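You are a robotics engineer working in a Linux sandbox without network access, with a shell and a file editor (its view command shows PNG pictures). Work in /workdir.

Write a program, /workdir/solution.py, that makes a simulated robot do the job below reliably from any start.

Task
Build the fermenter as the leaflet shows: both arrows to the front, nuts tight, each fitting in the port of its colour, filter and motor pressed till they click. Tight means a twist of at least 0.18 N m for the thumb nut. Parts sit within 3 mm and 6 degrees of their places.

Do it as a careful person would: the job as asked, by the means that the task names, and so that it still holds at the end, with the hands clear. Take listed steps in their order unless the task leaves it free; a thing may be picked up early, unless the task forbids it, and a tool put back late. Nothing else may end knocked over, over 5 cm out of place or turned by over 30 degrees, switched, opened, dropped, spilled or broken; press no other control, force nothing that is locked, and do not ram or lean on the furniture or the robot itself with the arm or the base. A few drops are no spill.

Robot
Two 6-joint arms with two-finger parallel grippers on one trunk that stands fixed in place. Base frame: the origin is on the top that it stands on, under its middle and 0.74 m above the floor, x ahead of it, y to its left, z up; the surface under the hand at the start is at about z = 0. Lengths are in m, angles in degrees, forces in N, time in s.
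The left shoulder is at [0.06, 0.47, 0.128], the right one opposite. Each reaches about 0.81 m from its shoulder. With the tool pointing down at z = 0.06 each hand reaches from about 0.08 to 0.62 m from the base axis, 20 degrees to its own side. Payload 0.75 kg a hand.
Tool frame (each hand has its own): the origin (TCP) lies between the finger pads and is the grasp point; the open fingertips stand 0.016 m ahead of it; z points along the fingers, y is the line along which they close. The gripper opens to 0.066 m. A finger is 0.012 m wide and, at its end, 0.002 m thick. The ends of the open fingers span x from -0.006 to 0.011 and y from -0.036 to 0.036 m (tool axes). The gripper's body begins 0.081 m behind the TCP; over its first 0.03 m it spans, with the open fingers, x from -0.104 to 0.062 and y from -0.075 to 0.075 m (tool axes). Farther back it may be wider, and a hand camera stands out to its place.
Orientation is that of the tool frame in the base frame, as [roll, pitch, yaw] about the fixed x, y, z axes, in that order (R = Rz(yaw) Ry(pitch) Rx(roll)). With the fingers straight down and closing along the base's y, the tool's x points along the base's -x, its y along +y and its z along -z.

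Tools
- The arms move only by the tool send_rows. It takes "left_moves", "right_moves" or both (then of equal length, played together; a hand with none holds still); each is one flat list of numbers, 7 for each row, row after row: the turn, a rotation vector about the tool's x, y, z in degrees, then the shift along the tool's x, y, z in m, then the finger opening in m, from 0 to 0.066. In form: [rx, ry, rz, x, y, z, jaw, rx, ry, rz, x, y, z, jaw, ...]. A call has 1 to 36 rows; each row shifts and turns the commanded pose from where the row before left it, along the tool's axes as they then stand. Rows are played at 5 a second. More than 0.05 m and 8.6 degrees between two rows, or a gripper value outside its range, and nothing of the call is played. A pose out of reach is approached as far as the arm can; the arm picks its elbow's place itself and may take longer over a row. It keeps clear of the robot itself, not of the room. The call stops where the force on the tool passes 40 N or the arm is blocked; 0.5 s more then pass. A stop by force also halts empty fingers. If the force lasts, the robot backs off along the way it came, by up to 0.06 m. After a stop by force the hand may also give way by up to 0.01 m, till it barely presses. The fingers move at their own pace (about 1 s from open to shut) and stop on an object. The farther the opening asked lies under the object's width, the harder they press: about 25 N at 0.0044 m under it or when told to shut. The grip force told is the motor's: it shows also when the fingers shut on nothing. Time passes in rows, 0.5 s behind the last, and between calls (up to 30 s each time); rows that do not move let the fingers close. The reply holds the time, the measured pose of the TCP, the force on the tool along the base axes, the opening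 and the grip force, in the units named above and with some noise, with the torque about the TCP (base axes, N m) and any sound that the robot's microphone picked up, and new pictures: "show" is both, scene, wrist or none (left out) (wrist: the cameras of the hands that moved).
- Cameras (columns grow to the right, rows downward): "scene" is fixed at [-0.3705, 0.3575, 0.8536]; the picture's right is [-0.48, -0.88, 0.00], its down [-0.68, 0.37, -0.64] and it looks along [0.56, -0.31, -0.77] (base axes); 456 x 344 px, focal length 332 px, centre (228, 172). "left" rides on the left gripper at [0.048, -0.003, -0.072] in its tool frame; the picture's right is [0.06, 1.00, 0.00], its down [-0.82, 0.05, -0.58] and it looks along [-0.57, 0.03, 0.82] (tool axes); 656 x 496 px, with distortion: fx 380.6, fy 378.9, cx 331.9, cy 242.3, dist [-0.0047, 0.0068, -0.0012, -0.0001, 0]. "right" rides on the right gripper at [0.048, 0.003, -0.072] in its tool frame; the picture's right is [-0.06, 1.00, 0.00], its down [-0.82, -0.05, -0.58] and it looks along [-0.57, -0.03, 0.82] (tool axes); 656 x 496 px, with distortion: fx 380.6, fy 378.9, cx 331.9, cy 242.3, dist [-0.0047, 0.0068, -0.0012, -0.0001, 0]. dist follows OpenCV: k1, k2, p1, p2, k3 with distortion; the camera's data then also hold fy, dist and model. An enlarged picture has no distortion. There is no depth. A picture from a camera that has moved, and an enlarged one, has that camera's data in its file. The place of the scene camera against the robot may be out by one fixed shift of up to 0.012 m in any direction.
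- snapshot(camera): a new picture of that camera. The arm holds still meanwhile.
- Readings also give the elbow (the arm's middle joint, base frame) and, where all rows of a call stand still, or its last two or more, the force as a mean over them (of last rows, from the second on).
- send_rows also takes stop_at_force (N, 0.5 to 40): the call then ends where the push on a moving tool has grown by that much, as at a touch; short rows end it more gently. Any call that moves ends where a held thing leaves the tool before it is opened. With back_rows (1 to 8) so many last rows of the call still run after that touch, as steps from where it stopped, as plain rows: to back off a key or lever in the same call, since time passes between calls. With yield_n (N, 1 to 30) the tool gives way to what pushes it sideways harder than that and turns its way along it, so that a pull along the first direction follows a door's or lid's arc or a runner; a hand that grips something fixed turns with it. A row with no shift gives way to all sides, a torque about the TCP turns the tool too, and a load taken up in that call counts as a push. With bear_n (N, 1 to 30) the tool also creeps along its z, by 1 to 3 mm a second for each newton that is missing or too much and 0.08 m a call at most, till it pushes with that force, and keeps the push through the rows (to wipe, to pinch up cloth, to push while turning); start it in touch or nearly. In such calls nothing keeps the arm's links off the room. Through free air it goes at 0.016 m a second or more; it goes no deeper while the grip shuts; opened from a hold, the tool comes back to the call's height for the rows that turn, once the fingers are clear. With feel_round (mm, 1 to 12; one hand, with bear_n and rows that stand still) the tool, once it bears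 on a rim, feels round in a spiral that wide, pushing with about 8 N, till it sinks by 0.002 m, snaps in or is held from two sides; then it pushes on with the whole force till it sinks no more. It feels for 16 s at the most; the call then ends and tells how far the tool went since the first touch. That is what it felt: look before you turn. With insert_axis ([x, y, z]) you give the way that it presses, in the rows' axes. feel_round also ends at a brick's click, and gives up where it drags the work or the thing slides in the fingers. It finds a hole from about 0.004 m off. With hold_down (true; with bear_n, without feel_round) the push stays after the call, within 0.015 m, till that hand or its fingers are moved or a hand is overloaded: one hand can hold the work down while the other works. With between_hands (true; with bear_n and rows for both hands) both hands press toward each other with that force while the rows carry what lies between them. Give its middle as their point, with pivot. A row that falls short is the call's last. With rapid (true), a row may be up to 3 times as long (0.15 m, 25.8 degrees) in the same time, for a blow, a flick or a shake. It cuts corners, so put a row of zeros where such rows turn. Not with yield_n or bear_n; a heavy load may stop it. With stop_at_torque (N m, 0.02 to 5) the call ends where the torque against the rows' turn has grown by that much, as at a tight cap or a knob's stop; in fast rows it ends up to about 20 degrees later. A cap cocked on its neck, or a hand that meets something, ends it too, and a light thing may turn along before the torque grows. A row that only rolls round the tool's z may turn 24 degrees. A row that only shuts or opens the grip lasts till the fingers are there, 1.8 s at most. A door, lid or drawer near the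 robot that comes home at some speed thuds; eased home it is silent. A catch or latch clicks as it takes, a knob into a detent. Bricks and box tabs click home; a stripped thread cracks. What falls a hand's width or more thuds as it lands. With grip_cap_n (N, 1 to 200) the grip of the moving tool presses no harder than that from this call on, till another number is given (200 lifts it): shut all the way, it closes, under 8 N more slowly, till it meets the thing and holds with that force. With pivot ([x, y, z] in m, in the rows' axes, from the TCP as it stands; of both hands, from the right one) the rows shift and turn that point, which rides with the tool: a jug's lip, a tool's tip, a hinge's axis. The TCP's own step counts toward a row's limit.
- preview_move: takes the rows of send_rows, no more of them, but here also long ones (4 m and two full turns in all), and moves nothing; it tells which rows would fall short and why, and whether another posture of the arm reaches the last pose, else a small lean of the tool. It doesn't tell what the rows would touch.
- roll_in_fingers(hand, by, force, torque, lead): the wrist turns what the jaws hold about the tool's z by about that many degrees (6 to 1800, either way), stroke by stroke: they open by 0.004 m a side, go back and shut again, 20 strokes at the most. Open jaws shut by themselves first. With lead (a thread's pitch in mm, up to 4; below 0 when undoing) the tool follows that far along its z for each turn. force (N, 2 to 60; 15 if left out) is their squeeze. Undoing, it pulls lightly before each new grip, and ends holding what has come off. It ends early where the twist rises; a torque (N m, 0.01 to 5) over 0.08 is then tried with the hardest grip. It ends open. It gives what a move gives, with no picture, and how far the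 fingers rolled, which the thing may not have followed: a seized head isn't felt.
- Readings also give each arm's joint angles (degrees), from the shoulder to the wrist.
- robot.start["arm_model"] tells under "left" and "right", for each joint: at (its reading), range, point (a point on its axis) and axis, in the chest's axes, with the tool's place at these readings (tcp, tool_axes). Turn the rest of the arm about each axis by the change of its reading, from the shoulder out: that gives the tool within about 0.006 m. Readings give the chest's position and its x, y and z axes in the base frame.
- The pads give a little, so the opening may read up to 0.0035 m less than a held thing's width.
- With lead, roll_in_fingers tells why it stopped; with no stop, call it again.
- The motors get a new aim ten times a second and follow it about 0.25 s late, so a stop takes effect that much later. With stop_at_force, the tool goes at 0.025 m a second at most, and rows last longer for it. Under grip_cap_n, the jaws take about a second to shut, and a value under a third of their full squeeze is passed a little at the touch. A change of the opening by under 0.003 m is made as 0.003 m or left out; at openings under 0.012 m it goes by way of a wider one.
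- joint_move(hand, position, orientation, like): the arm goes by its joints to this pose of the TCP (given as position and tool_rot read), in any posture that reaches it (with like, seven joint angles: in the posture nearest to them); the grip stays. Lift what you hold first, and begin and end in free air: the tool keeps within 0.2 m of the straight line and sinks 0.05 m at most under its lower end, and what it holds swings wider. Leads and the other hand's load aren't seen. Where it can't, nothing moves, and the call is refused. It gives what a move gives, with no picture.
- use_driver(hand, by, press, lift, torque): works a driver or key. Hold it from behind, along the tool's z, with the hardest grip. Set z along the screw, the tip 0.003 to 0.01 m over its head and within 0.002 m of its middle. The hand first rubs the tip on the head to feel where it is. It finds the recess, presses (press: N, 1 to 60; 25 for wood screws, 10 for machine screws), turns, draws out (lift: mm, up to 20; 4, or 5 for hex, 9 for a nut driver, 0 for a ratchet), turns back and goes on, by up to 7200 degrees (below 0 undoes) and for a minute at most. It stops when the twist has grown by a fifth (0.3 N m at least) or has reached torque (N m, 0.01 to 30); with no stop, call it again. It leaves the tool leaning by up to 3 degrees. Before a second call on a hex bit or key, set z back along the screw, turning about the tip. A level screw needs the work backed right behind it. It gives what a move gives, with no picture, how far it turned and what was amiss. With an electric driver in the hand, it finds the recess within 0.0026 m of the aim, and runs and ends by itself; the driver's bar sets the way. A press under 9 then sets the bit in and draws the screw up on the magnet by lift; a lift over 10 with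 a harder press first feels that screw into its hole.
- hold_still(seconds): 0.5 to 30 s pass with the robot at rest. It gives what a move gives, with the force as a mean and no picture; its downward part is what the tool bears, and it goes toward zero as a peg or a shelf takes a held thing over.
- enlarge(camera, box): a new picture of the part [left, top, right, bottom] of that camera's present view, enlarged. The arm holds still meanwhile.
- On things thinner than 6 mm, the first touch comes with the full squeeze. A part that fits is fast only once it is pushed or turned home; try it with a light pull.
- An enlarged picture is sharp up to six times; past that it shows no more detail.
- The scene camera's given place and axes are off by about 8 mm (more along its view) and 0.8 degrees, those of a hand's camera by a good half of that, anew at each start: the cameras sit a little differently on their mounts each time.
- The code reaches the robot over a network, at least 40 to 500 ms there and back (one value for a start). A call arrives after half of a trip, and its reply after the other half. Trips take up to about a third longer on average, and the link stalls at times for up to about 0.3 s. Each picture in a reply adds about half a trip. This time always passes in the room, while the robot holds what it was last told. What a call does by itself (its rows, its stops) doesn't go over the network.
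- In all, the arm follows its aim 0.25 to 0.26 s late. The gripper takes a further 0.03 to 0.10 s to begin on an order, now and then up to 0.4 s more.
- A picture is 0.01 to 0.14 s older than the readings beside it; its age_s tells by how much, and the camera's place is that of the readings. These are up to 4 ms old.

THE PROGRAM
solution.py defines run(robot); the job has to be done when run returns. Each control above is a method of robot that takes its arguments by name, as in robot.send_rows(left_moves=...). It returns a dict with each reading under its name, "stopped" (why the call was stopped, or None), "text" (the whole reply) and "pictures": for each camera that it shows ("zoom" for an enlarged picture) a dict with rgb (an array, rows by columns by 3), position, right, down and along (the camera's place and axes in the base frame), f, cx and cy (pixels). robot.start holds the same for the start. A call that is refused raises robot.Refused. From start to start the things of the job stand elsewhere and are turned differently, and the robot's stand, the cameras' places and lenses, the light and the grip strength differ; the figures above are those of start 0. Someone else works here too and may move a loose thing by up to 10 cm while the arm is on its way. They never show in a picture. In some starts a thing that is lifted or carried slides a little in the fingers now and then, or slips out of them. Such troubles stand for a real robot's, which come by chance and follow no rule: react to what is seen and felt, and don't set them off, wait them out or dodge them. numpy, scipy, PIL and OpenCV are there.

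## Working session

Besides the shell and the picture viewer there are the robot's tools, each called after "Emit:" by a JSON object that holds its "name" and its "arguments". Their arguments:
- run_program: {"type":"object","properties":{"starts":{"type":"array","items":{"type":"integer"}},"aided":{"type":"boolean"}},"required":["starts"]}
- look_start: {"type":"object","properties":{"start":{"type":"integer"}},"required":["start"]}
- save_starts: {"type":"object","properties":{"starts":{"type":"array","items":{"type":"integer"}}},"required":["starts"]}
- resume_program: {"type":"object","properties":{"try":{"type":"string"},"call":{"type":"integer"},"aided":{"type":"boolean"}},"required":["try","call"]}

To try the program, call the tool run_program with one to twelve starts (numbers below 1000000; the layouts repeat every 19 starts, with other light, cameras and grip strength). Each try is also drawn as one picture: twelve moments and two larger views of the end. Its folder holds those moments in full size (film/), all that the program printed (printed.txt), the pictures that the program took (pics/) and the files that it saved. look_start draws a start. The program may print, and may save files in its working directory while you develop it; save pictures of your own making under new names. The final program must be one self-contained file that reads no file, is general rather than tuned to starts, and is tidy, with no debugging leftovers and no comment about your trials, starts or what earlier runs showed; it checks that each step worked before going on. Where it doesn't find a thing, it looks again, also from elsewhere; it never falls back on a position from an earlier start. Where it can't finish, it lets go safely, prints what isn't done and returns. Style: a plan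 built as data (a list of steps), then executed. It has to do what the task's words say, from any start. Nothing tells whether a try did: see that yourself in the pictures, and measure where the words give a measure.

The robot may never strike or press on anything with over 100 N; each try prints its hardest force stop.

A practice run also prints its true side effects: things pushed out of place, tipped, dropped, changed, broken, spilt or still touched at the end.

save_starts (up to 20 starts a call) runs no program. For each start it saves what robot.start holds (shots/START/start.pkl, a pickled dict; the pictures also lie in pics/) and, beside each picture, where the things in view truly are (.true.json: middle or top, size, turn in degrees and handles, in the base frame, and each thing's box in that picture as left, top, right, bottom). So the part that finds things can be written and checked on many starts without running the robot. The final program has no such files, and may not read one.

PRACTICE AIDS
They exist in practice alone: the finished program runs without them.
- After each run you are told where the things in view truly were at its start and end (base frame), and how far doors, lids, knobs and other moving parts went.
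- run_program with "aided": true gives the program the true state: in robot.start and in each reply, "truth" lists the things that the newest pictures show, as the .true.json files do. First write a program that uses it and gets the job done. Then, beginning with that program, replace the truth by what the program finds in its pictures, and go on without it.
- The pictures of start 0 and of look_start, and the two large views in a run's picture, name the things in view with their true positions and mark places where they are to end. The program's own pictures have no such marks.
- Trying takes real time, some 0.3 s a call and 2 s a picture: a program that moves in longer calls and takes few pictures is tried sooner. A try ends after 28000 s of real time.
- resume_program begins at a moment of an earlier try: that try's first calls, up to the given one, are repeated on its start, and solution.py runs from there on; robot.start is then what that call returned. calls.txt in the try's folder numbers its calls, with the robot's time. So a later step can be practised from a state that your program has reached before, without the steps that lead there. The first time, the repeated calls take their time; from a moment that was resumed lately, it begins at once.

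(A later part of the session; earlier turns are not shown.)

```bash
cd /workdir && wc -l src/*.py && cat src/10_head.py src/20_fit.py src/30_parts.py
```

```text
  104 src/10_head.py
  248 src/20_fit.py
  157 src/30_parts.py
  148 src/40_kin.py
  142 src/45_room.py
  148 src/50_arm.py
  243 src/60_bench.py
   67 src/63_seed.py
  102 src/65_find.py
  361 src/70_job.py
   56 src/80_plan.py
 1776 total
"""Builds the fermenter of the leaflet with two soft arms.

The arms' readings are only roughly true, so every grasp and every insertion
is steered by the hand cameras: edge models of the parts are fitted to the
pictures, which tells both where the hand is and how a part sits in it.
Lengths are in metres; angles are in degrees unless a name says otherwise.
"""
from functools import cache
from typing import NamedTuple

import cv2
import numpy as np
from numpy.linalg import inv, norm
from scipy.ndimage import map_coordinates, minimum_filter1d
from scipy.sparse.csgraph import shortest_path
from scipy.spatial.transform import Rotation

# ------------------------------------------------------------------ geometry

X, Y, Z = np.eye(3)


def unit(v):
    return v / np.maximum(norm(v, axis=-1, keepdims=True), 1e-12)


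def rot(radians):
    return cv2.Rodrigues(np.array(radians, float))[0]


def rotvec(R):
    return Rotation.from_matrix(R[:3, :3]).as_rotvec()


def rx(angle):
    return rot(X * np.radians(angle))


def ry(angle):
    return rot(Y * np.radians(angle))


def rz(angle):
    return rot(Z * np.radians(angle))


def pose(R=np.eye(3), p=(0, 0, 0)):
    T = np.eye(4)
    T[:3, :3], T[:3, 3] = R[:3, :3], p
    return T


def shift(x=0.0, y=0.0, z=0.0):
    return pose(p=(x, y, z))


def apply(T, points):
    return np.asarray(points, float) @ T[:3, :3].T + T[:3, 3]


def twist(T):
    """A pose as six numbers: its rotation vector (radians) and its shift."""
    return np.r_[rotvec(T), T[:3, 3]]


def untwist(v):
    return pose(rot(v[:3]), v[3:])


def wrap(angle):
    return (angle + 180) % 360 - 180


def heading(v):
    return np.degrees(np.arctan2(v[1], v[0]))


def angle_between(a, b):
    return np.degrees(np.arctan2(norm(np.cross(a, b)), np.dot(a, b)))


def swing(a, b):
    """The least rotation that turns direction a into direction b."""
    return rot(unit(np.cross(a, b)) * np.radians(angle_between(a, b)))


def adjoint(T):
    """Carries a small twist from the frame T into the frame that T is given in."""
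    A = np.zeros((6, 6))
    A[:3, :3] = A[3:, 3:] = T[:3, :3]
    A[3:, :3] = np.cross(T[:3, 3], T[:3, :3].T).T
    return A


def spread(turn, move):
    """Covariance of a twist from its spreads in degrees and metres."""
    return np.diag(np.r_[np.radians(turn) * np.ones(3), move * np.ones(3)] ** 2)


def carry(T, covariance):
    """A twist's covariance, carried from the frame T into the frame that T is given in."""
    return adjoint(T) @ covariance @ adjoint(T).T



# --------------------------------------------------------------- edge models

# The step in Lab colour that is met on going into a face of each kind.
KEYS = {
    "any": (0, 0, 0), "dark": (-1, 0, 0), "bright": (1, 0, 0),
    "red": (0, 0.85, 0.53), "green": (0, -0.87, 0.5), "blue": (0, 0.25, -0.97),
    "yellow": (0, 0, 1), "brass": (0, 0.22, 0.97), "teal": (0, -0.93, -0.36),
}


class Solid:
    """Upright drums (x, y, low, high, radius), blocks (two corners) and flat rings (z, inner, outer)."""

    def __init__(self, drums=(), blocks=(), rings=()):
        self.drums, self.blocks, self.rings = list(drums), list(blocks), list(rings)

    def hides(self, points, eye, margin):
        """Which points lie behind or in the solid, grown by margin."""
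        ray = eye - points
        ray[np.abs(ray) < 1e-9] = 1e-9
        hidden = np.zeros(len(points), bool)
        for *at, low, high, radius in self.drums:
            ends = (np.array([[low - margin], [high + margin]]) - points[:, 2]) / ray[:, 2]
            first, last = np.maximum(ends.min(0), 0), np.minimum(ends.max(0), 1)
            off = points[:, :2] - at
            nearest = np.clip(-np.sum(off * ray[:, :2], 1) / np.sum(ray[:, :2] ** 2, 1), first, last)
            hidden |= (first < last) & (norm(off + nearest[:, None] * ray[:, :2], axis=1) < radius + margin)
        for low, high in self.blocks:
            ends = (np.array([np.subtract(low, margin), np.add(high, margin)])[:, None] - points) / ray
            hidden |= np.maximum(ends.min(0).max(1), 0) < np.minimum(ends.max(0).min(1), 1)
        for z, inner, outer in self.rings:
            t = (z - points[:, 2]) / ray[:, 2]
            r = norm(points[:, :2] + t[:, None] * ray[:, :2], axis=1)
            hidden |= (t > 1e-3) & (t < 1) & (r > inner - margin) & (r < outer + margin)
        return hidden

    def distance(self, points):
        gaps = [np.stack([np.hypot(points[..., 0] - x, points[..., 1] - y) - radius,
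                          np.abs(points[..., 2] - (low + high) / 2) - (high - low) / 2], -1)
                for x, y, low, high, radius in self.drums]
        gaps += [np.maximum(low - points, points - high) for low, high in self.blocks]
        return np.min([norm(np.maximum(gap, 0), axis=-1) + np.minimum(gap.max(-1), 0) for gap in gaps], axis=0)

    def balls(self):
        """Balls (x, y, z, radius) that fill the drums."""
        balls = []
        for x, y, low, high, radius in self.drums:
            size = min(radius, (high - low) / 2)
            for z in np.linspace(low + size, high - size, 1 + int(np.ceil((high - low - 2 * size) / 0.012))):
                for a in np.linspace(0, 2 * np.pi, 1 + int(np.ceil(12 * (1 - size / radius))), endpoint=False):
                    balls.append((x + (radius - size) * np.cos(a), y + (radius - size) * np.sin(a), z, size))
        return np.array(balls)


class Shape:
    """The edges of a part, and the solid that hides some of them, in the part's frame."""

    def __init__(self):
        self.edges = np.zeros((0, 15))  # point, tangent, way into the keyed face, key, side from which it shows
        self.walls, self.solid = [], Solid()

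    def add(self, points, tangents, inward, key, side=(0, 0, 0)):
        self.edges = np.vstack([self.edges, np.hstack(np.broadcast_arrays(points, tangents, inward, KEYS[key], side))])

    def circle(self, at, z, radius, key="any", n=32, half=0, arc=(0, 360), inward=None):
        """A level circle; half is 1 for only its near side, -1 for only its far side."""
        a = np.radians(arc[0] + (arc[1] - arc[0]) * (np.arange(n) + 0.5) / n)
        out = np.c_[np.cos(a), np.sin(a), 0 * a]
        self.add(np.r_[at, z] + radius * out, np.cross(Z, out), -out if inward is None else inward, key, half * out)

    def line(self, a, b, key="any", n=10, up=Z):
        """A straight edge; seen from above, its keyed face lies on its left."""
        a, b = np.array(a, float), np.array(b, float)
        along = unit(b - a)
        self.add(a + np.outer((np.arange(n) + 0.5) / n, b - a), along, np.cross(up, along), key)

    def cylinder(self, at, low, high, radius, key="any", n=10):
        """An upright solid cylinder, with n samples on either outline of its wall."""
        self.walls.append((np.array(at, float), low, high, radius, key, n))
        self.solid.drums.append((*at, low, high, radius))

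    def outline(self, eye):
        """The edge samples that a camera at eye can see."""
        rows = [self.edges]
        for at, low, high, radius, key, n in self.walls:
            to_eye = eye[:2] - at
            opening = np.arccos(min(1.0, radius / max(norm(to_eye), 1e-9)))
            for side in (-1, 1):
                a = np.arctan2(to_eye[1], to_eye[0]) + side * opening
                out = np.array([np.cos(a), np.sin(a), 0])
                row = np.tile(np.r_[np.r_[at, 0] + radius * out, Z, -out, KEYS[key], 0, 0, 0], (n, 1))
                row[:, 2] = low + (high - low) * (np.arange(n) + 0.5) / max(n, 1)
                rows.append(row)
        edges = np.vstack(rows)
        facing = np.sum((eye - edges[:, :3]) * edges[:, 12:], axis=1) >= 0
        return edges[facing & ~self.solid.hides(edges[:, :3], eye, -0.0003)]


class View:
    """One picture, free of distortion, ready for edge searches."""

    def __init__(self, picture):
        f = picture["f"]
        self.K = np.array([[f, 0, picture["cx"] - 0.5], [0, picture.get("fy", f), picture["cy"] - 0.5], [0, 0, 1]])
        self.rgb = np.ascontiguousarray(picture["rgb"], np.uint8)
        if picture.get("dist") is not None:
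            self.rgb = cv2.undistort(self.rgb, self.K, np.array(picture["dist"], float))
        self.size = np.array(self.rgb.shape[1::-1])
        self.lab = cv2.cvtColor(cv2.GaussianBlur(self.rgb.astype(np.float32) / 255, (0, 0), 0.8), cv2.COLOR_RGB2Lab)
        self.fine = [cv2.Sobel(self.lab, -1, 1 - k, k, scale=1 / 8) for k in (0, 1)]
        self.coarse = [cv2.GaussianBlur(slope, (0, 0), 1.5) for slope in self.fine]
        axes = np.array([picture["right"], picture["down"], picture["along"]], float).T
        self.told = pose(Rotation.from_matrix(axes).as_matrix(), picture["position"])
        self.place = self.told
        self.blind = np.zeros(self.rgb.shape[:2], bool)
        self.screens = []  # solids that may stand in front, each with the camera's pose in its frame

    def project(self, points):
        points = np.asarray(points, float)
        return points[..., :2] / np.maximum(points[..., 2:], 1e-3) * np.diag(self.K)[:2] + self.K[:2, 2]

    def ray(self, pixel):
        pixel = np.asarray(pixel, float)
        flat = (pixel - self.K[:2, 2]) / np.diag(self.K)[:2]
        return unit(np.concatenate([flat, np.ones(flat.shape[:-1] + (1,))], axis=-1))

    def pixel(self, points):
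        """Where points of the base frame show."""
        return self.project(apply(inv(self.place), points))

    def ground(self, pixel, z):
        """The point of the base frame at height z that a pixel shows."""
        ray = self.ray(pixel) @ self.place[:3, :3].T
        return self.place[:3, 3] + ray * (z - self.place[2, 3]) / np.minimum(ray[..., 2:], -1e-3)

    def shows(self, pixels):
        inside = np.all((pixels > 3) & (pixels < self.size - 4), axis=-1)
        at = np.clip(np.rint(pixels), 0, self.size - 1).astype(int)
        return inside & ~self.blind[at[..., 1], at[..., 0]]

    def unhidden(self, points):
        """Which points of the camera's frame show in the picture, with nothing in front."""
        seen = (points[:, 2] > 0.02) & self.shows(self.project(points))
        for screen, into in self.screens:
            seen &= ~screen.hides(apply(into, points), into[:3, 3], 0.0015)
        return seen

    def sees(self, point):
        return self.unhidden(apply(inv(self.place), [point]))[0]

    def samples(self, shape, T):
        """Visible edge samples of a shape at pose T: point, pixel, inward normal, key."""
        edges = shape.outline(inv(T)[:3, 3])
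        edges = edges[self.unhidden(apply(T, edges[:, :3]))]
        points = apply(T, edges[:, :3])
        pixels = self.project(points)
        along = self.project(points + 1e-4 * edges[:, 3:6] @ T[:3, :3].T) - pixels
        inward = self.project(points + 1e-4 * edges[:, 6:9] @ T[:3, :3].T) - pixels
        normals = unit(along[:, ::-1] * (1, -1))
        normals[np.sum(normals * inward, 1) < 0] *= -1
        return edges[:, :3], pixels, normals, edges[:, 9:12]

    def steps(self, slopes, pixels, normals, keys, stretch):
        """How sharply the colour steps as keyed along a stretch of edge, for several pixels of each sample."""
        along, across = (normals[:, ::-1] * (1, -1))[:, None], 0
        for offset in stretch:
            at = (pixels + offset * along).astype(np.float32)
            for slope, share in zip(slopes, normals.T.astype(np.float32) / len(stretch)):
                across += cv2.remap(slope, at, None, cv2.INTER_LINEAR) * share[:, None, None]
        keyed = np.einsum("nmc,nc->nm", across, keys.astype(np.float32))
        return np.where(keys.any(1)[:, None], np.maximum(keyed, 0), np.abs(across[..., 0])) * self.shows(pixels)


class Fit:
    """A shape's pose in a camera's frame, with how well the picture bears it out."""

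    def __init__(self, T, weight=np.zeros((6, 6)), hits=0, count=0):
        self.T, self.weight, self.hits, self.count = T, weight, hits, count
        self.share = hits / max(count, 1)
        self.merit = hits * self.share ** 2

    def good(self, share=0.5, hits=25):
        return self.share >= share and self.hits >= hits

    def refuted(self):
        """Whether enough of the shape is in view to tell that it isn't there."""
        return self.count >= 20 and self.share < 0.3 or self.count >= 60 and self.share < 0.5


def sensitivity(view, T, points, normals):
    """Pixels that each sample moves along its normal for a twist of the shape."""
    seen = apply(T, points)
    pull = normals * np.diag(view.K)[:2] / seen[:, 2:]
    pull = np.c_[pull, -np.sum(pull * seen[:, :2], 1) / seen[:, 2]] @ T[:3, :3]
    return np.c_[np.cross(points, pull), pull]


def nearest_edges(view, pixels, normals, keys, width):
    """For each sample, the offset of the likeliest edge along its normal, and its strength."""
    offsets = np.arange(-2.5 * width - 1, 2.5 * width + 1.01, 0.5)
    line = pixels[:, None] + offsets[:, None] * normals[:, None]
    step = view.steps(view.fine, line, normals, keys, (-3, -1.5, 0, 1.5, 3))
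    before, here, after = step[:, :-2], step[:, 1:-1], step[:, 2:]
    strength = here ** 2 / (here ** 2 + 2.0 ** 2) * ((here > before) & (here >= after) & (here > 0.6))
    best = np.arange(len(pixels)), np.argmax(strength * np.exp(-0.5 * (offsets[1:-1] / width) ** 2), axis=1)
    bend = np.minimum(before[best] - 2 * here[best] + after[best], -1e-6)
    return offsets[1:-1][best[1]] + np.clip(0.25 * (before[best] - after[best]) / bend, -0.25, 0.25), strength[best]


def refine(view, shape, guess, doubt, T, widths=(6, 4, 3, 2, 2, 1.4, 1, 1, 0.8)):
    """Pulls a shape from T onto the picture's edges; doubt is the guess's covariance in the camera's frame."""
    prior = inv(carry(inv(guess), doubt))
    for width in widths:
        points, pixels, normals, keys = view.samples(shape, T)
        if len(points) < 8:
            return Fit(guess)
        offset, strength = nearest_edges(view, pixels, normals, keys, width)
        J, away, step = sensitivity(view, T, points, normals), twist(inv(guess) @ T), np.zeros(6)
        for _ in range(4):
            trust = np.sqrt(strength) / (1 + ((offset - J @ step) / width) ** 2) ** 2 / (1.5 * width) ** 2
            weight = (J.T * trust) @ J
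            step = np.linalg.solve(weight + prior, (J.T * trust) @ offset - prior @ away)
        T = T @ untwist(step)
    hits = np.sum((np.abs(offset - J @ step) < 0.9) & (strength > 0.2))
    return Fit(T, weight, int(hits), len(points))


def match(view, shape, guesses, doubt, reach, tries=4):
    """Slides a shape over the picture, up to reach pixels from each guess, and refines its best places."""
    line = 2.5 * np.arange(-round(reach / 2.5), round(reach / 2.5) + 1)
    moves, places = np.stack(np.meshgrid(line, line), -1).reshape(-1, 2), []
    for guess in guesses:
        _, pixels, normals, keys = view.samples(shape, guess)
        if len(pixels) < 8:
            continue
        some, middle = slice(None, None, 1 + len(pixels) // 200), pixels.mean(0)
        step = view.steps(view.coarse, pixels[some, None] + moves, normals[some], keys[some], (-2, 2))
        score = (np.mean(step / (step + 1.2), 0) - 0.2) * len(pixels) ** 0.3
        for _ in range(tries):
            move = moves[np.argmax(score)]
            places.append((score.max(), guess, middle, move))
            score[norm(moves - move, axis=1) < 7] = -9
    fits = [refine(view, shape, guess, doubt, pose(guess, swing(view.ray(at), view.ray(at + move)) @ guess[:3, 3]))
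            for score, guess, at, move in sorted(places, key=lambda place: -place[0])[:tries] if score > -9]
    return max(fits, key=lambda fit: fit.merit, default=Fit(guesses[0]))



# ----------------------------------------------------------------- the parts
# Each part has its axis along z. The stand's and the plate's arrows point along
# -y. A fitting has its origin where its collar rests on the plate or holder.

AXIS = (0.0, 0.0)
STAND_BASE, VESSEL_FLOOR, RIM, STUD_TOP, STUD_OUT = 0.030, 0.036, 0.138, 0.159, 0.078
PLATE_TOP, BOSS_TOP, PORT_OUT = 0.008, 0.034, 0.034
SHAFT_TOP, NUT_TOP, MOTOR_TOP, CAP_TOP, FILTER_TOP, HOLDER_TOP = 0.146, 0.0172, 0.077, 0.030, 0.0227, 0.104
PORTS = {colour: rz(angle)[:2, 0] * PORT_OUT
         for colour, angle in dict(yellow=18, dark=90, green=162, red=234, blue=306).items()}
SLOTS = {name: np.array([0.055 * i, 0.028 * j]) for name, (i, j) in dict(
    red=(1, 1), blue=(0, 1), green=(-1, -1), yellow=(0, -1), filter=(1, -1), condenser=(-1, 1)).items()}
NUTS = ("first nut", "second nut")
COLOURS = dict(green="green", yellow="yellow", blue="blue", red="red", condenser="dark", filter="bright",
               motor="teal", **dict.fromkeys(NUTS, "brass"))
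RODS = dict(yellow=(0.080, 0.003), blue=(0.085, 0.006), red=(0.085, 0.006), green=(0.090, 0.003),
            condenser=(0.020, 0.006))  # length and radius


def add_arrow(shape, tip, z):
    corners = [(0, -tip, z), (0.009, 0.012 - tip, z), (-0.009, 0.012 - tip, z)]
    for k in range(3):
        shape.line(corners[k - 1], corners[k], "dark", 6)


def add_flange(shape, top, lug_end, lug_side):
    """The round flange with two lugs that the stand and the plate share."""
    for side in (0, 180):
        shape.circle(AXIS, top, 0.06, n=44, arc=(side + 13, side + 167))
        lug = np.array([[0.061, -lug_side, top], [lug_end, -lug_side, top],
                        [lug_end, lug_side, top], [0.061, lug_side, top]]) @ rz(side).T
        for a, b in zip(lug, lug[1:]):
            shape.line(a, b, n=8)
        shape.solid.blocks.append((lug.min(0) - 0.008 * Z, lug.max(0)))


def stand_shape():
    shape = Shape()
    corners = np.array([[-0.095, -0.08, 0], [0.095, -0.08, 0], [0.095, 0.08, 0], [-0.095, 0.08, 0]])
    for a, b in zip(corners, np.roll(corners, -1, 0)):
        points, along = a + np.outer(np.linspace(0.06, 0.94, 24), b - a), unit(b - a)
        inward = np.cross(Z, along)
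        shape.add(points + 0.0008 * inward + STAND_BASE * Z, along, inward, "bright", inward)
    add_arrow(shape, 0.074, STAND_BASE)
    add_flange(shape, RIM, 0.086, 0.008)
    shape.cylinder(AXIS, STAND_BASE, RIM - 0.016, 0.052, n=0)
    shape.circle(AXIS, RIM, 0.051, n=48, half=-1)
    shape.circle(AXIS, RIM - 0.003, 0.048, n=64)
    shape.solid.rings += [(RIM, 0.051, 0.06), (RIM - 0.003, 0.048, 0.06), (RIM - 0.008, 0.048, 0.06)]
    for x in (-STUD_OUT, STUD_OUT):
        shape.cylinder((x, 0), STAND_BASE, RIM - 0.008, 0.006, n=14)
        shape.circle((x, 0), STAND_BASE, 0.006, n=10, half=1)
        shape.cylinder((x, 0), RIM, STUD_TOP - 0.002, 0.003, n=5)
    return shape


def plate_shape():
    shape = Shape()
    for colour, bore in dict(yellow=0.0034, dark=0.0073, green=0.0032, red=0.0061, blue=0.0061).items():
        shape.circle(PORTS[colour], PLATE_TOP, 0.0133, colour, 40)
        shape.circle(PORTS[colour], PLATE_TOP, bore, n=14)
    add_flange(shape, PLATE_TOP, 0.090, 0.012)
    add_arrow(shape, 0.057, PLATE_TOP)
    shape.cylinder(AXIS, 0, PLATE_TOP, 0.06, n=0)
    shape.cylinder(AXIS, PLATE_TOP, BOSS_TOP - 0.001, 0.013, n=6)
    shape.circle(AXIS, PLATE_TOP, 0.013, n=20, half=1)
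    for x in (-STUD_OUT, STUD_OUT):
        shape.circle((x, 0), PLATE_TOP, 0.0036, n=10)
    return shape


def shaft_shape():
    shape = Shape()
    shape.circle(AXIS, 0.004, 0.047, n=72)
    shape.circle(AXIS, 0.004, 0.040, n=60)
    shape.cylinder(AXIS, 0.075, SHAFT_TOP - 0.005, 0.005, n=18)
    shape.circle(AXIS, SHAFT_TOP, 0.0025, n=10, half=-1)
    shape.cylinder(AXIS, 0.02, 0.065, 0.019, n=0)
    return shape


def nut_shape():
    shape = Shape()
    shape.cylinder(AXIS, 0.0058, NUT_TOP, 0.0136, "brass", 4)
    shape.circle(AXIS, NUT_TOP, 0.0133, "brass", 64, half=-1)
    shape.circle(AXIS, NUT_TOP, 0.0133, n=48, half=1)
    shape.circle(AXIS, 0.0058, 0.0136, "brass", 64, half=1)
    for z in (0, NUT_TOP):
        shape.circle(AXIS, z, 0.0033, n=20)
    shape.solid = Solid(rings=[(NUT_TOP, 0.0027, 0.05)])
    return shape


def motor_shape():
    shape = Shape()
    shape.cylinder(AXIS, 0.024, MOTOR_TOP - 0.004, 0.018, "teal", 28)
    shape.cylinder(AXIS, 0, 0.024, 0.018, n=10)
    shape.circle(AXIS, 0.024, 0.018, "teal", 64, half=1, inward=Z)
    shape.circle(AXIS, 0, 0.018, n=48)
    shape.circle(AXIS, MOTOR_TOP, 0.016, n=32)
    return shape


def leaflet_shape():
    shape, sheet = Shape(), pose(rx(61), (0, -0.1, 0.007))
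    outline = [(-0.21, 0.28), (-0.21, 0), (0.21, 0), (0.21, 0.28)]
    picture = [(0.06, 0.012), (0.14, 0.012), (0.14, 0.081), (0.06, 0.081), (0.06, 0.012)]
    for corners, key in ((outline, "bright"), (picture, "dark"), ([(0, 0.01), (0, 0.27)], "any"),
                         ([(-0.2, 0.098), (0.2, 0.098)], "any")):
        corners = apply(sheet, np.c_[corners, np.zeros(len(corners))])
        for a, b in zip(corners, corners[1:]):
            shape.line(a, b, key, int(norm(b - a) / 0.006), sheet[:3, 2])
    return shape


def add_head(shape, name, at=AXIS, z=0.0):
    """What shows of a fitting above the plate or the holder."""
    if name == "condenser":
        shape.cylinder(at, z, z + 0.058, 0.0114, "dark", 20)
        shape.circle(at, z, 0.0114, "dark", 36, half=1)
        shape.circle(at, z + 0.058, 0.0114, "dark", 20, half=-1)
        shape.cylinder(at, z, z + 0.074, 0.005, n=0)
    elif name == "filter":
        shape.cylinder(at, z, z + 0.014, 0.007, n=5)
        shape.circle(at, z, 0.007, n=20, half=1)
        shape.cylinder(at, z + 0.014, z + FILTER_TOP, 0.0125, n=4)
        shape.circle(at, z + 0.014, 0.0125, n=32, half=1)
        shape.circle(at, z + FILTER_TOP, 0.0125, "bright", 44)
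        shape.cylinder(at, z, z + 0.035, 0.003, n=0)
    else:
        shape.cylinder(at, z, z + CAP_TOP - 0.001, 0.0099, name, 12)
        shape.circle(at, z + 0.0003, 0.0099, name, 32, half=1)
        shape.circle(at, z + CAP_TOP - 0.001, 0.0099, name, 32, half=-1)
        shape.cylinder(at, z, z + 0.040, 0.0035, n=0)
    return shape


def fitting_shape(name):
    shape = add_head(Shape(), name)
    if name in RODS:
        length, radius = RODS[name]
        shape.cylinder(AXIS, 0.004 - length, 0, radius, n=int(length / 0.003))
        shape.circle(AXIS, -length, radius - 0.002, n=12, half=1)
    return shape


def holder_shape(stock):
    shape = Shape()
    corners = np.array([[-1, -1, 0], [1, -1, 0], [1, 1, 0], [-1, 1, 0]]) * (0.085, 0.055, 0) + HOLDER_TOP * Z
    for k in range(4):
        shape.line(corners[k - 1], corners[k], n=28)
    for name in stock:
        add_head(shape, name, SLOTS[name], HOLDER_TOP)
    return shape
```

```bash
cd /workdir && cat src/40_kin.py src/45_room.py
```

```text
# ---------------------------------------------------------------- kinematics
# Joints: waist, shoulder, elbow, forearm roll, wrist pitch, wrist roll.

UPPER_ARM, FOREARM, HAND, UPPER_ARM_SET = 0.30594, 0.3, 0.1997, 78.69
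JOINT_LOW = np.array([-170, -100, 35, -120, 15, -170])
JOINT_HIGH = np.array([170, 66, 158, 120, 122, 170])


def euler(order, *angles):
    return Rotation.from_euler(order, np.stack(angles, -1), degrees=True).as_matrix()


def links(shoulder, q):
    """Elbow, wrist, the forearm's axes and the tool pose, for one posture or many."""
    q = np.asarray(q, float).T
    forearm = euler("ZY", q[0], q[1] + q[2] - 90)
    elbow = shoulder + UPPER_ARM * euler("ZY", q[0], q[1] - UPPER_ARM_SET)[..., 0]
    wrist = elbow + FOREARM * forearm[..., 0]
    T = np.zeros(q.shape[1:] + (4, 4))
    T[..., :3, :3] = forearm @ euler("XYX", *q[3:]) @ ry(90)
    T[..., :3, 3], T[..., 3, 3] = wrist + HAND * T[..., :3, 2], 1
    return elbow, wrist, forearm, T


def forward(shoulder, q):
    return links(shoulder, q)[3]


def backward(shoulder, T):
    """The joints for one tool pose or many; out of reach, the elbow comes out straight."""
    wrist = T[..., :3, 3] - HAND * T[..., :3, 2] - shoulder
    span = np.clip(norm(wrist, axis=-1), 0.02, UPPER_ARM + FOREARM - 1e-6)
    waist = np.degrees(np.arctan2(wrist[..., 1], wrist[..., 0]))
    rise = np.degrees(np.arctan2(wrist[..., 2], norm(wrist[..., :2], axis=-1)))
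    upper = rise + np.degrees(np.arccos((UPPER_ARM ** 2 + span ** 2 - FOREARM ** 2) / (2 * UPPER_ARM * span)))
    lower = rise - np.degrees(np.arccos((FOREARM ** 2 + span ** 2 - UPPER_ARM ** 2) / (2 * FOREARM * span)))
    hand = np.swapaxes(euler("ZY", waist, -lower), -1, -2) @ T[..., :3, :3] @ ry(-90)
    arm = np.stack([waist, UPPER_ARM_SET - upper, 90 - UPPER_ARM_SET + upper - lower], -1)
    return np.concatenate([arm, Rotation.from_matrix(hand).as_euler("XYX", degrees=True)], -1)


def joint_twists(shoulder, q):
    """The twist in the base frame for a radian of each joint, as columns."""
    elbow, wrist, forearm, T = links(shoulder, q)
    axes = np.array([Z, forearm[:, 1], forearm[:, 1], forearm[:, 0], (forearm @ rx(q[3]))[:, 1], T[:3, 2]])
    return np.c_[axes, np.cross([shoulder, shoulder, elbow, wrist, wrist, wrist], axes)].T


class ArmModel:
    """Turns an arm's readings into true poses, by errors that Calibration estimates."""

    # Spreads of the errors: six joint offsets, a twist of the base, a twist of the camera.
    SPREAD = np.r_[np.radians([0.7, 0.3, 0.4, 2.2, 2.5, 2.2, 0.3, 0.3, 0.01]), 0.007, 0.004, 0.002,
                   np.radians([0.35, 0.35, 0.35]), 0.004, 0.004, 0.004]

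    def __init__(self, shoulder, mount):
        self.shoulder, self.nominal_mount, self.errors = shoulder, mount, np.zeros(18)

    def base(self):
        return shift(*self.shoulder) @ untwist(self.errors[6:12]) @ shift(*-self.shoulder)

    def mount(self):
        return self.nominal_mount @ untwist(self.errors[12:])

    def tool(self, q):
        return self.base() @ forward(self.shoulder, q + np.degrees(self.errors[:6]))

    def joints(self, T):
        return backward(self.shoulder, inv(self.base()) @ T) - np.degrees(self.errors[:6])

    def camera(self, q):
        """The camera's pose, and its twist in the base frame for a unit of each error."""
        place = self.tool(q) @ self.mount()
        joints = joint_twists(self.shoulder, q + np.degrees(self.errors[:6]))
        return place, np.hstack([joints, adjoint(shift(*self.shoulder)), adjoint(place)])


def tempered(weight, floor):
    """A fit's weight, made no surer than the covariance floor allows."""
    return weight @ inv(3 * np.eye(6) + floor @ weight)


class Calibration:
    """Estimates both arms' errors from all sightings of level things of known height."""

    def __init__(self, models):
        self.models, self.marks, self.sightings, self.finger_fits = models, [], [], []
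        self.covariance = np.diag(np.tile(ArmModel.SPREAD, len(models)) ** 2)

    def columns(self, model):
        return slice(18 * self.models.index(model), 18 * self.models.index(model) + 18)

    def doubt(self, model, q):
        """Covariance of a camera's pose, in the base frame."""
        J = model.camera(q)[1]
        return J @ self.covariance[self.columns(model), self.columns(model)] @ J.T

    def add_fingers(self, model, fit):
        self.finger_fits.append((model, fit.T, tempered(fit.weight, spread(0.5, 0.0003))))
        self.solve()

    def add_sighting(self, model, q, mark, fit):
        """Takes in a fit of a thing; gives the thing's mark, a new one if it has none or has been moved."""
        weight = tempered(fit.weight, spread(0.1, 0.0002))
        if mark is not None:
            miss, J, _ = self.equation(model, q, mark, fit.T, weight)
            if miss @ weight @ inv(np.eye(6) + J @ self.covariance @ J.T @ weight) @ miss > 60:
                mark = None
        if mark is None:
            mark, T = len(self.marks), model.camera(q)[0] @ fit.T
            self.marks.append(pose(rz(heading(T[:, 0])), (*T[:2, 3], 0)))
        self.sightings.append((model, q, mark, fit.T, weight))
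        self.solve()
        return mark

    def equation(self, model, q, mark, T, weight):
        """How far a sighting misses its mark, and how that changes with each unknown."""
        first, (place, moves) = 18 * len(self.models), model.camera(q)
        J = np.zeros((6, first + 3 * len(self.marks)))
        J[:, self.columns(model)] = -adjoint(inv(self.marks[mark])) @ moves
        J[2:5, first + 3 * mark:first + 3 * mark + 3] = np.eye(3)
        return twist(inv(place @ T) @ self.marks[mark]), J, weight

    def equations(self, size):
        for sighting in self.sightings:
            yield self.equation(*sighting)
        for model, T, weight in self.finger_fits:
            J = np.zeros((6, size))
            J[:, self.columns(model)][:, 12:] = -adjoint(model.mount())
            yield twist(inv(model.mount() @ T)), J, weight

    def solve(self):
        first = 18 * len(self.models)
        prior = np.r_[np.tile(ArmModel.SPREAD, len(self.models)), np.ones(3 * len(self.marks))] ** -2
        for tolerance in (1e3, 100, 15, 15):
            normal = np.diag(prior)
            pull = -prior * np.concatenate([m.errors for m in self.models] + [np.zeros(3 * len(self.marks))])
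            for miss, J, weight in self.equations(len(prior)):
                weight = weight / (1 + miss @ weight @ miss / tolerance)
                normal += J.T @ weight @ J
                pull -= J.T @ weight @ miss
            step = np.linalg.solve(normal, pull)
            for model in self.models:
                model.errors = model.errors + step[self.columns(model)]
            self.marks = [T @ untwist(np.r_[0, 0, s, 0]) for T, s in zip(self.marks, step[first:].reshape(-1, 3))]
        self.covariance = inv(normal)

# ------------------------------------------------------- the hand and the room

OPEN = 0.066
PAD = np.array([0, 0, 0.008])  # the middle of the pads' touch, in the tool frame
TILTS, SPINS = np.arange(-110, 111, 10), np.arange(0, 360, 10)
ROUGH_HAND = np.array([(0, 0, -0.02, 0.055), (0, 0, -0.095, 0.08), (-0.085, 0, -0.12, 0.04), (0, 0, -0.16, 0.045)])
# Points of the hand, each with the distance that it must keep from its shoulder's axis.
OFF_SHOULDER = [(0, 0, 0, 0.128), (0, 0, -0.093, 0.138), (0, -0.075, -0.093, 0.122), (0, 0.075, -0.093, 0.122)]
FINGER_EDGE = np.array([[0.0135, 0.0188, -0.015], [0.0086, 0.0019, 0.016], [0.0086, 0, 0.016],
                        [-0.001, 0, 0.016], [-0.024, 0.0065, -0.035]])


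def finger_edge(width, side):
    """A finger's outline as the hand's own camera sees it, in the tool frame."""
    return (FINGER_EDGE + width / 2 * Y) * (1, side, 1)


def finger_shape(width):
    shape = Shape()
    for side in (-1, 1):
        edge = finger_edge(width, side)
        for a, b, inward, n in zip(edge, edge[1:], (-side * Y, -X, side * Y, side * Y), (24, 2, 12, 24)):
            shape.add(a + np.outer((np.arange(n) + 0.5) / n, b - a), unit(b - a), inward, "dark")
    return shape


def finger_mask(view, mount, width):
    """The pixels that the fingers and their carriages cover."""
    mask = np.zeros(view.blind.shape, np.uint8)
    for side in (-1, 1):
        edge = view.project(apply(inv(mount), finger_edge(width, side)))
        carriage = edge[0] + (edge[1] - edge[0]) * 0.05
        root = edge[3] + (edge[4] - edge[3]) * 3
        border = side * 10 * view.size[0]
        outline = [(border, carriage[1]), carriage, *edge[1:], root, (border, root[1])]
        cv2.fillPoly(mask, [np.rint(outline).astype(np.int32)], 1)
    return cv2.dilate(mask, np.ones((9, 9))) > 0


def hand_solid(width):
    """The hand as it blocks the other camera's view, in the tool frame."""
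    blocks = [((-0.045, -0.075, -0.2), (0.065, 0.075, -0.075))]
    for low, high, back, front, thick in ((-0.006, 0.0115, 0.005, 0.016, 0.006), (-0.015, 0.017, -0.015, 0.005, 0.019),
                                          (-0.029, 0.026, -0.08, -0.015, 0.028)):
        for y in (width / 2, -width / 2 - thick):
            blocks.append(((low, y, back), (high, y + thick, front)))
    return Solid(blocks=blocks)


def hand_balls(width):
    """Balls (x, y, z, radius) that fill the hand, in the tool frame."""
    balls = [(0.052, 0, -0.08, 0.015), (-0.095, 0, -0.119, 0.03), (-0.06, 0, -0.13, 0.024),
             (-0.005, 0, -0.135, 0.04), (0, 0, -0.175, 0.04)]
    balls += [(x, y, -0.093, 0.018) for x in (-0.027, 0.010) for y in np.linspace(-0.06, 0.06, 7)]
    for back in (-0.0148, -0.011, -0.006, 0, 0.008, 0.018, 0.03, 0.043, 0.056, 0.069):
        half = np.interp(back, [-0.016, 0.042, 0.075], [0.001, 0.0123, 0.014])
        low = np.interp(back, [-0.016, 0.035, 0.056], [-0.001, -0.024, -0.029])
        high = np.interp(back, [-0.016, 0.048], [0.0086, 0.0255])
        balls += [(x, side * (width / 2 + half), -back, half)
                  for x in np.linspace(low + half, high - half, 3) for side in (-1, 1)]
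    return np.array(balls)


def arm_balls(shoulder, postures, carried):
    """Centres and radii of the balls of an arm in many postures, with those its tool carries."""
    elbow, wrist, _, T = links(shoulder, postures)
    along = np.linspace(0.2, 1, 5)[:, None]
    centres = np.concatenate([shoulder + along * (elbow - shoulder)[:, None],
                              elbow[:, None] + along * (wrist - elbow)[:, None],
                              carried[:, :3] @ np.swapaxes(T[:, :3, :3], 1, 2) + T[:, None, :3, 3]], axis=1)
    return centres, np.r_[np.full(10, 0.045), carried[:, 3]]


def resting_poses(bulk):
    """The poses in which a turned solid can rest on a level top, with its axis leaning toward x."""
    rims = np.array([(z, radius) for *_, low, high, radius in bulk.drums for z in (low, high)])
    masses = [(high - low) * radius for *_, low, high, radius in bulk.drums]
    middle, leans = np.average(rims[:, 0], weights=np.repeat(masses, 2)), np.arange(0, 180, 0.25)
    heights = ((rims - (middle, 0)) @ (-np.cos(np.radians(leans)), np.sin(np.radians(leans)))).max(0)
    stable = (heights == minimum_filter1d(heights, 81)) & (leans < 135) & ((leans > 0) | (rims.min() == 0))
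    return [pose(ry(lean), height * Z) @ shift(z=-middle) for lean, height in zip(leans[stable], heights[stable])]


class Thing:
    """A part or an obstacle, and where it was last seen."""

    def __init__(self, name, shape, bulk, hold=0.0, radius=0.0, T=None):
        self.name, self.shape, self.bulk, self.T = name, shape, bulk, T
        self.hold, self.radius = hold, radius  # where along its axis it is gripped, and its radius there
        heights = [z for drum in bulk.drums for z in drum[2:4]] + [end[2] for block in bulk.blocks for end in block]
        self.tip, self.top = min(heights), max(heights)
        self.attitudes = resting_poses(bulk) if name in COLOURS else [pose()]
        self.mark, self.lost, self.clicked = None, T is None, False

    def levelled(self, T):
        """A pose with its axis set to the nearest slope at which the thing can rest."""
        slope = min([1] + [rest[2, 2] for rest in self.attitudes], key=lambda slope: abs(slope - T[2, 2]))
        true = unit(T[:3, 2] * (1, 1, 0)) * np.sqrt(1 - slope ** 2) + slope * Z
        return pose(swing(T[:3, 2], true) @ T[:3, :3], T[:3, 3])

    def grips(self):
        """Tool poses in the part's frame, for each tilt against its axis and each spin about it."""
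        return np.array([[pose(rz(spin) @ ry(180 - tilt), self.hold * Z) @ shift(*-PAD) for spin in SPINS]
                         for tilt in TILTS])


def turned(*drums):
    """A solid of drums (low, high, radius) on one axis."""
    return Solid([(*AXIS, *drum) for drum in drums])


def fitting(name):
    drums = dict(condenser=[(0, 0.060, 0.0114), (0.060, 0.074, 0.005)],
                 filter=[(0, 0.014, 0.007), (0.014, FILTER_TOP, 0.0125), (FILTER_TOP, 0.035, 0.003)]
                 ).get(name, [(0, CAP_TOP, 0.01), (CAP_TOP, 0.040, 0.003)])
    hold, radius = dict(condenser=(0.044, 0.0114), filter=(0.0155, 0.0125)).get(name, (0.016, 0.01))
    if name in RODS:
        drums.append((-RODS[name][0], 0, RODS[name][1]))
    return Thing(name, fitting_shape(name), turned(*drums), hold, radius)


def inventory():
    stand, plate = turned((0, RIM, 0.06)), turned((0, PLATE_TOP, 0.06), (PLATE_TOP, BOSS_TOP, 0.013))
    stand.blocks.append(((-0.095, -0.083, 0), (0.095, 0.08, 0.03)))
    for x in (-STUD_OUT, STUD_OUT):
        stand.drums += [(x, 0, 0, RIM, 0.011), (x, 0, RIM, STUD_TOP, 0.003)]
        plate.drums.append((x, 0, 0, PLATE_TOP, 0.015))
    shaft = turned((0, 0.006, 0.047), (0, 0.07, 0.022), (0.07, SHAFT_TOP, 0.005))
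    nut = turned((0, 0.006, 0.007), (0.006, NUT_TOP, 0.0135))
    board = [((-0.21, -0.105 + 0.14 * k / 8, 0), (0.21, 0.1, 0.27 * (k + 1) / 8)) for k in range(8)]
    things = [
        Thing("stand", stand_shape(), stand),
        Thing("holder", holder_shape(SLOTS), Solid(blocks=[((-0.085, -0.055, 0), (0.085, 0.055, HOLDER_TOP))])),
        Thing("leaflet", leaflet_shape(), Solid(blocks=board)),
        Thing("shaft", shaft_shape(), shaft, 0.12, 0.005),
        Thing("plate", plate_shape(), plate, 0.021, 0.013),
        Thing("motor", motor_shape(), turned((0, MOTOR_TOP, 0.018), (MOTOR_TOP, 0.083, 0.006)), 0.058, 0.018),
        *(Thing(name, nut_shape(), nut, 0.013, 0.0135) for name in NUTS),
        *map(fitting, SLOTS)]
    return {thing.name: thing for thing in things}
```

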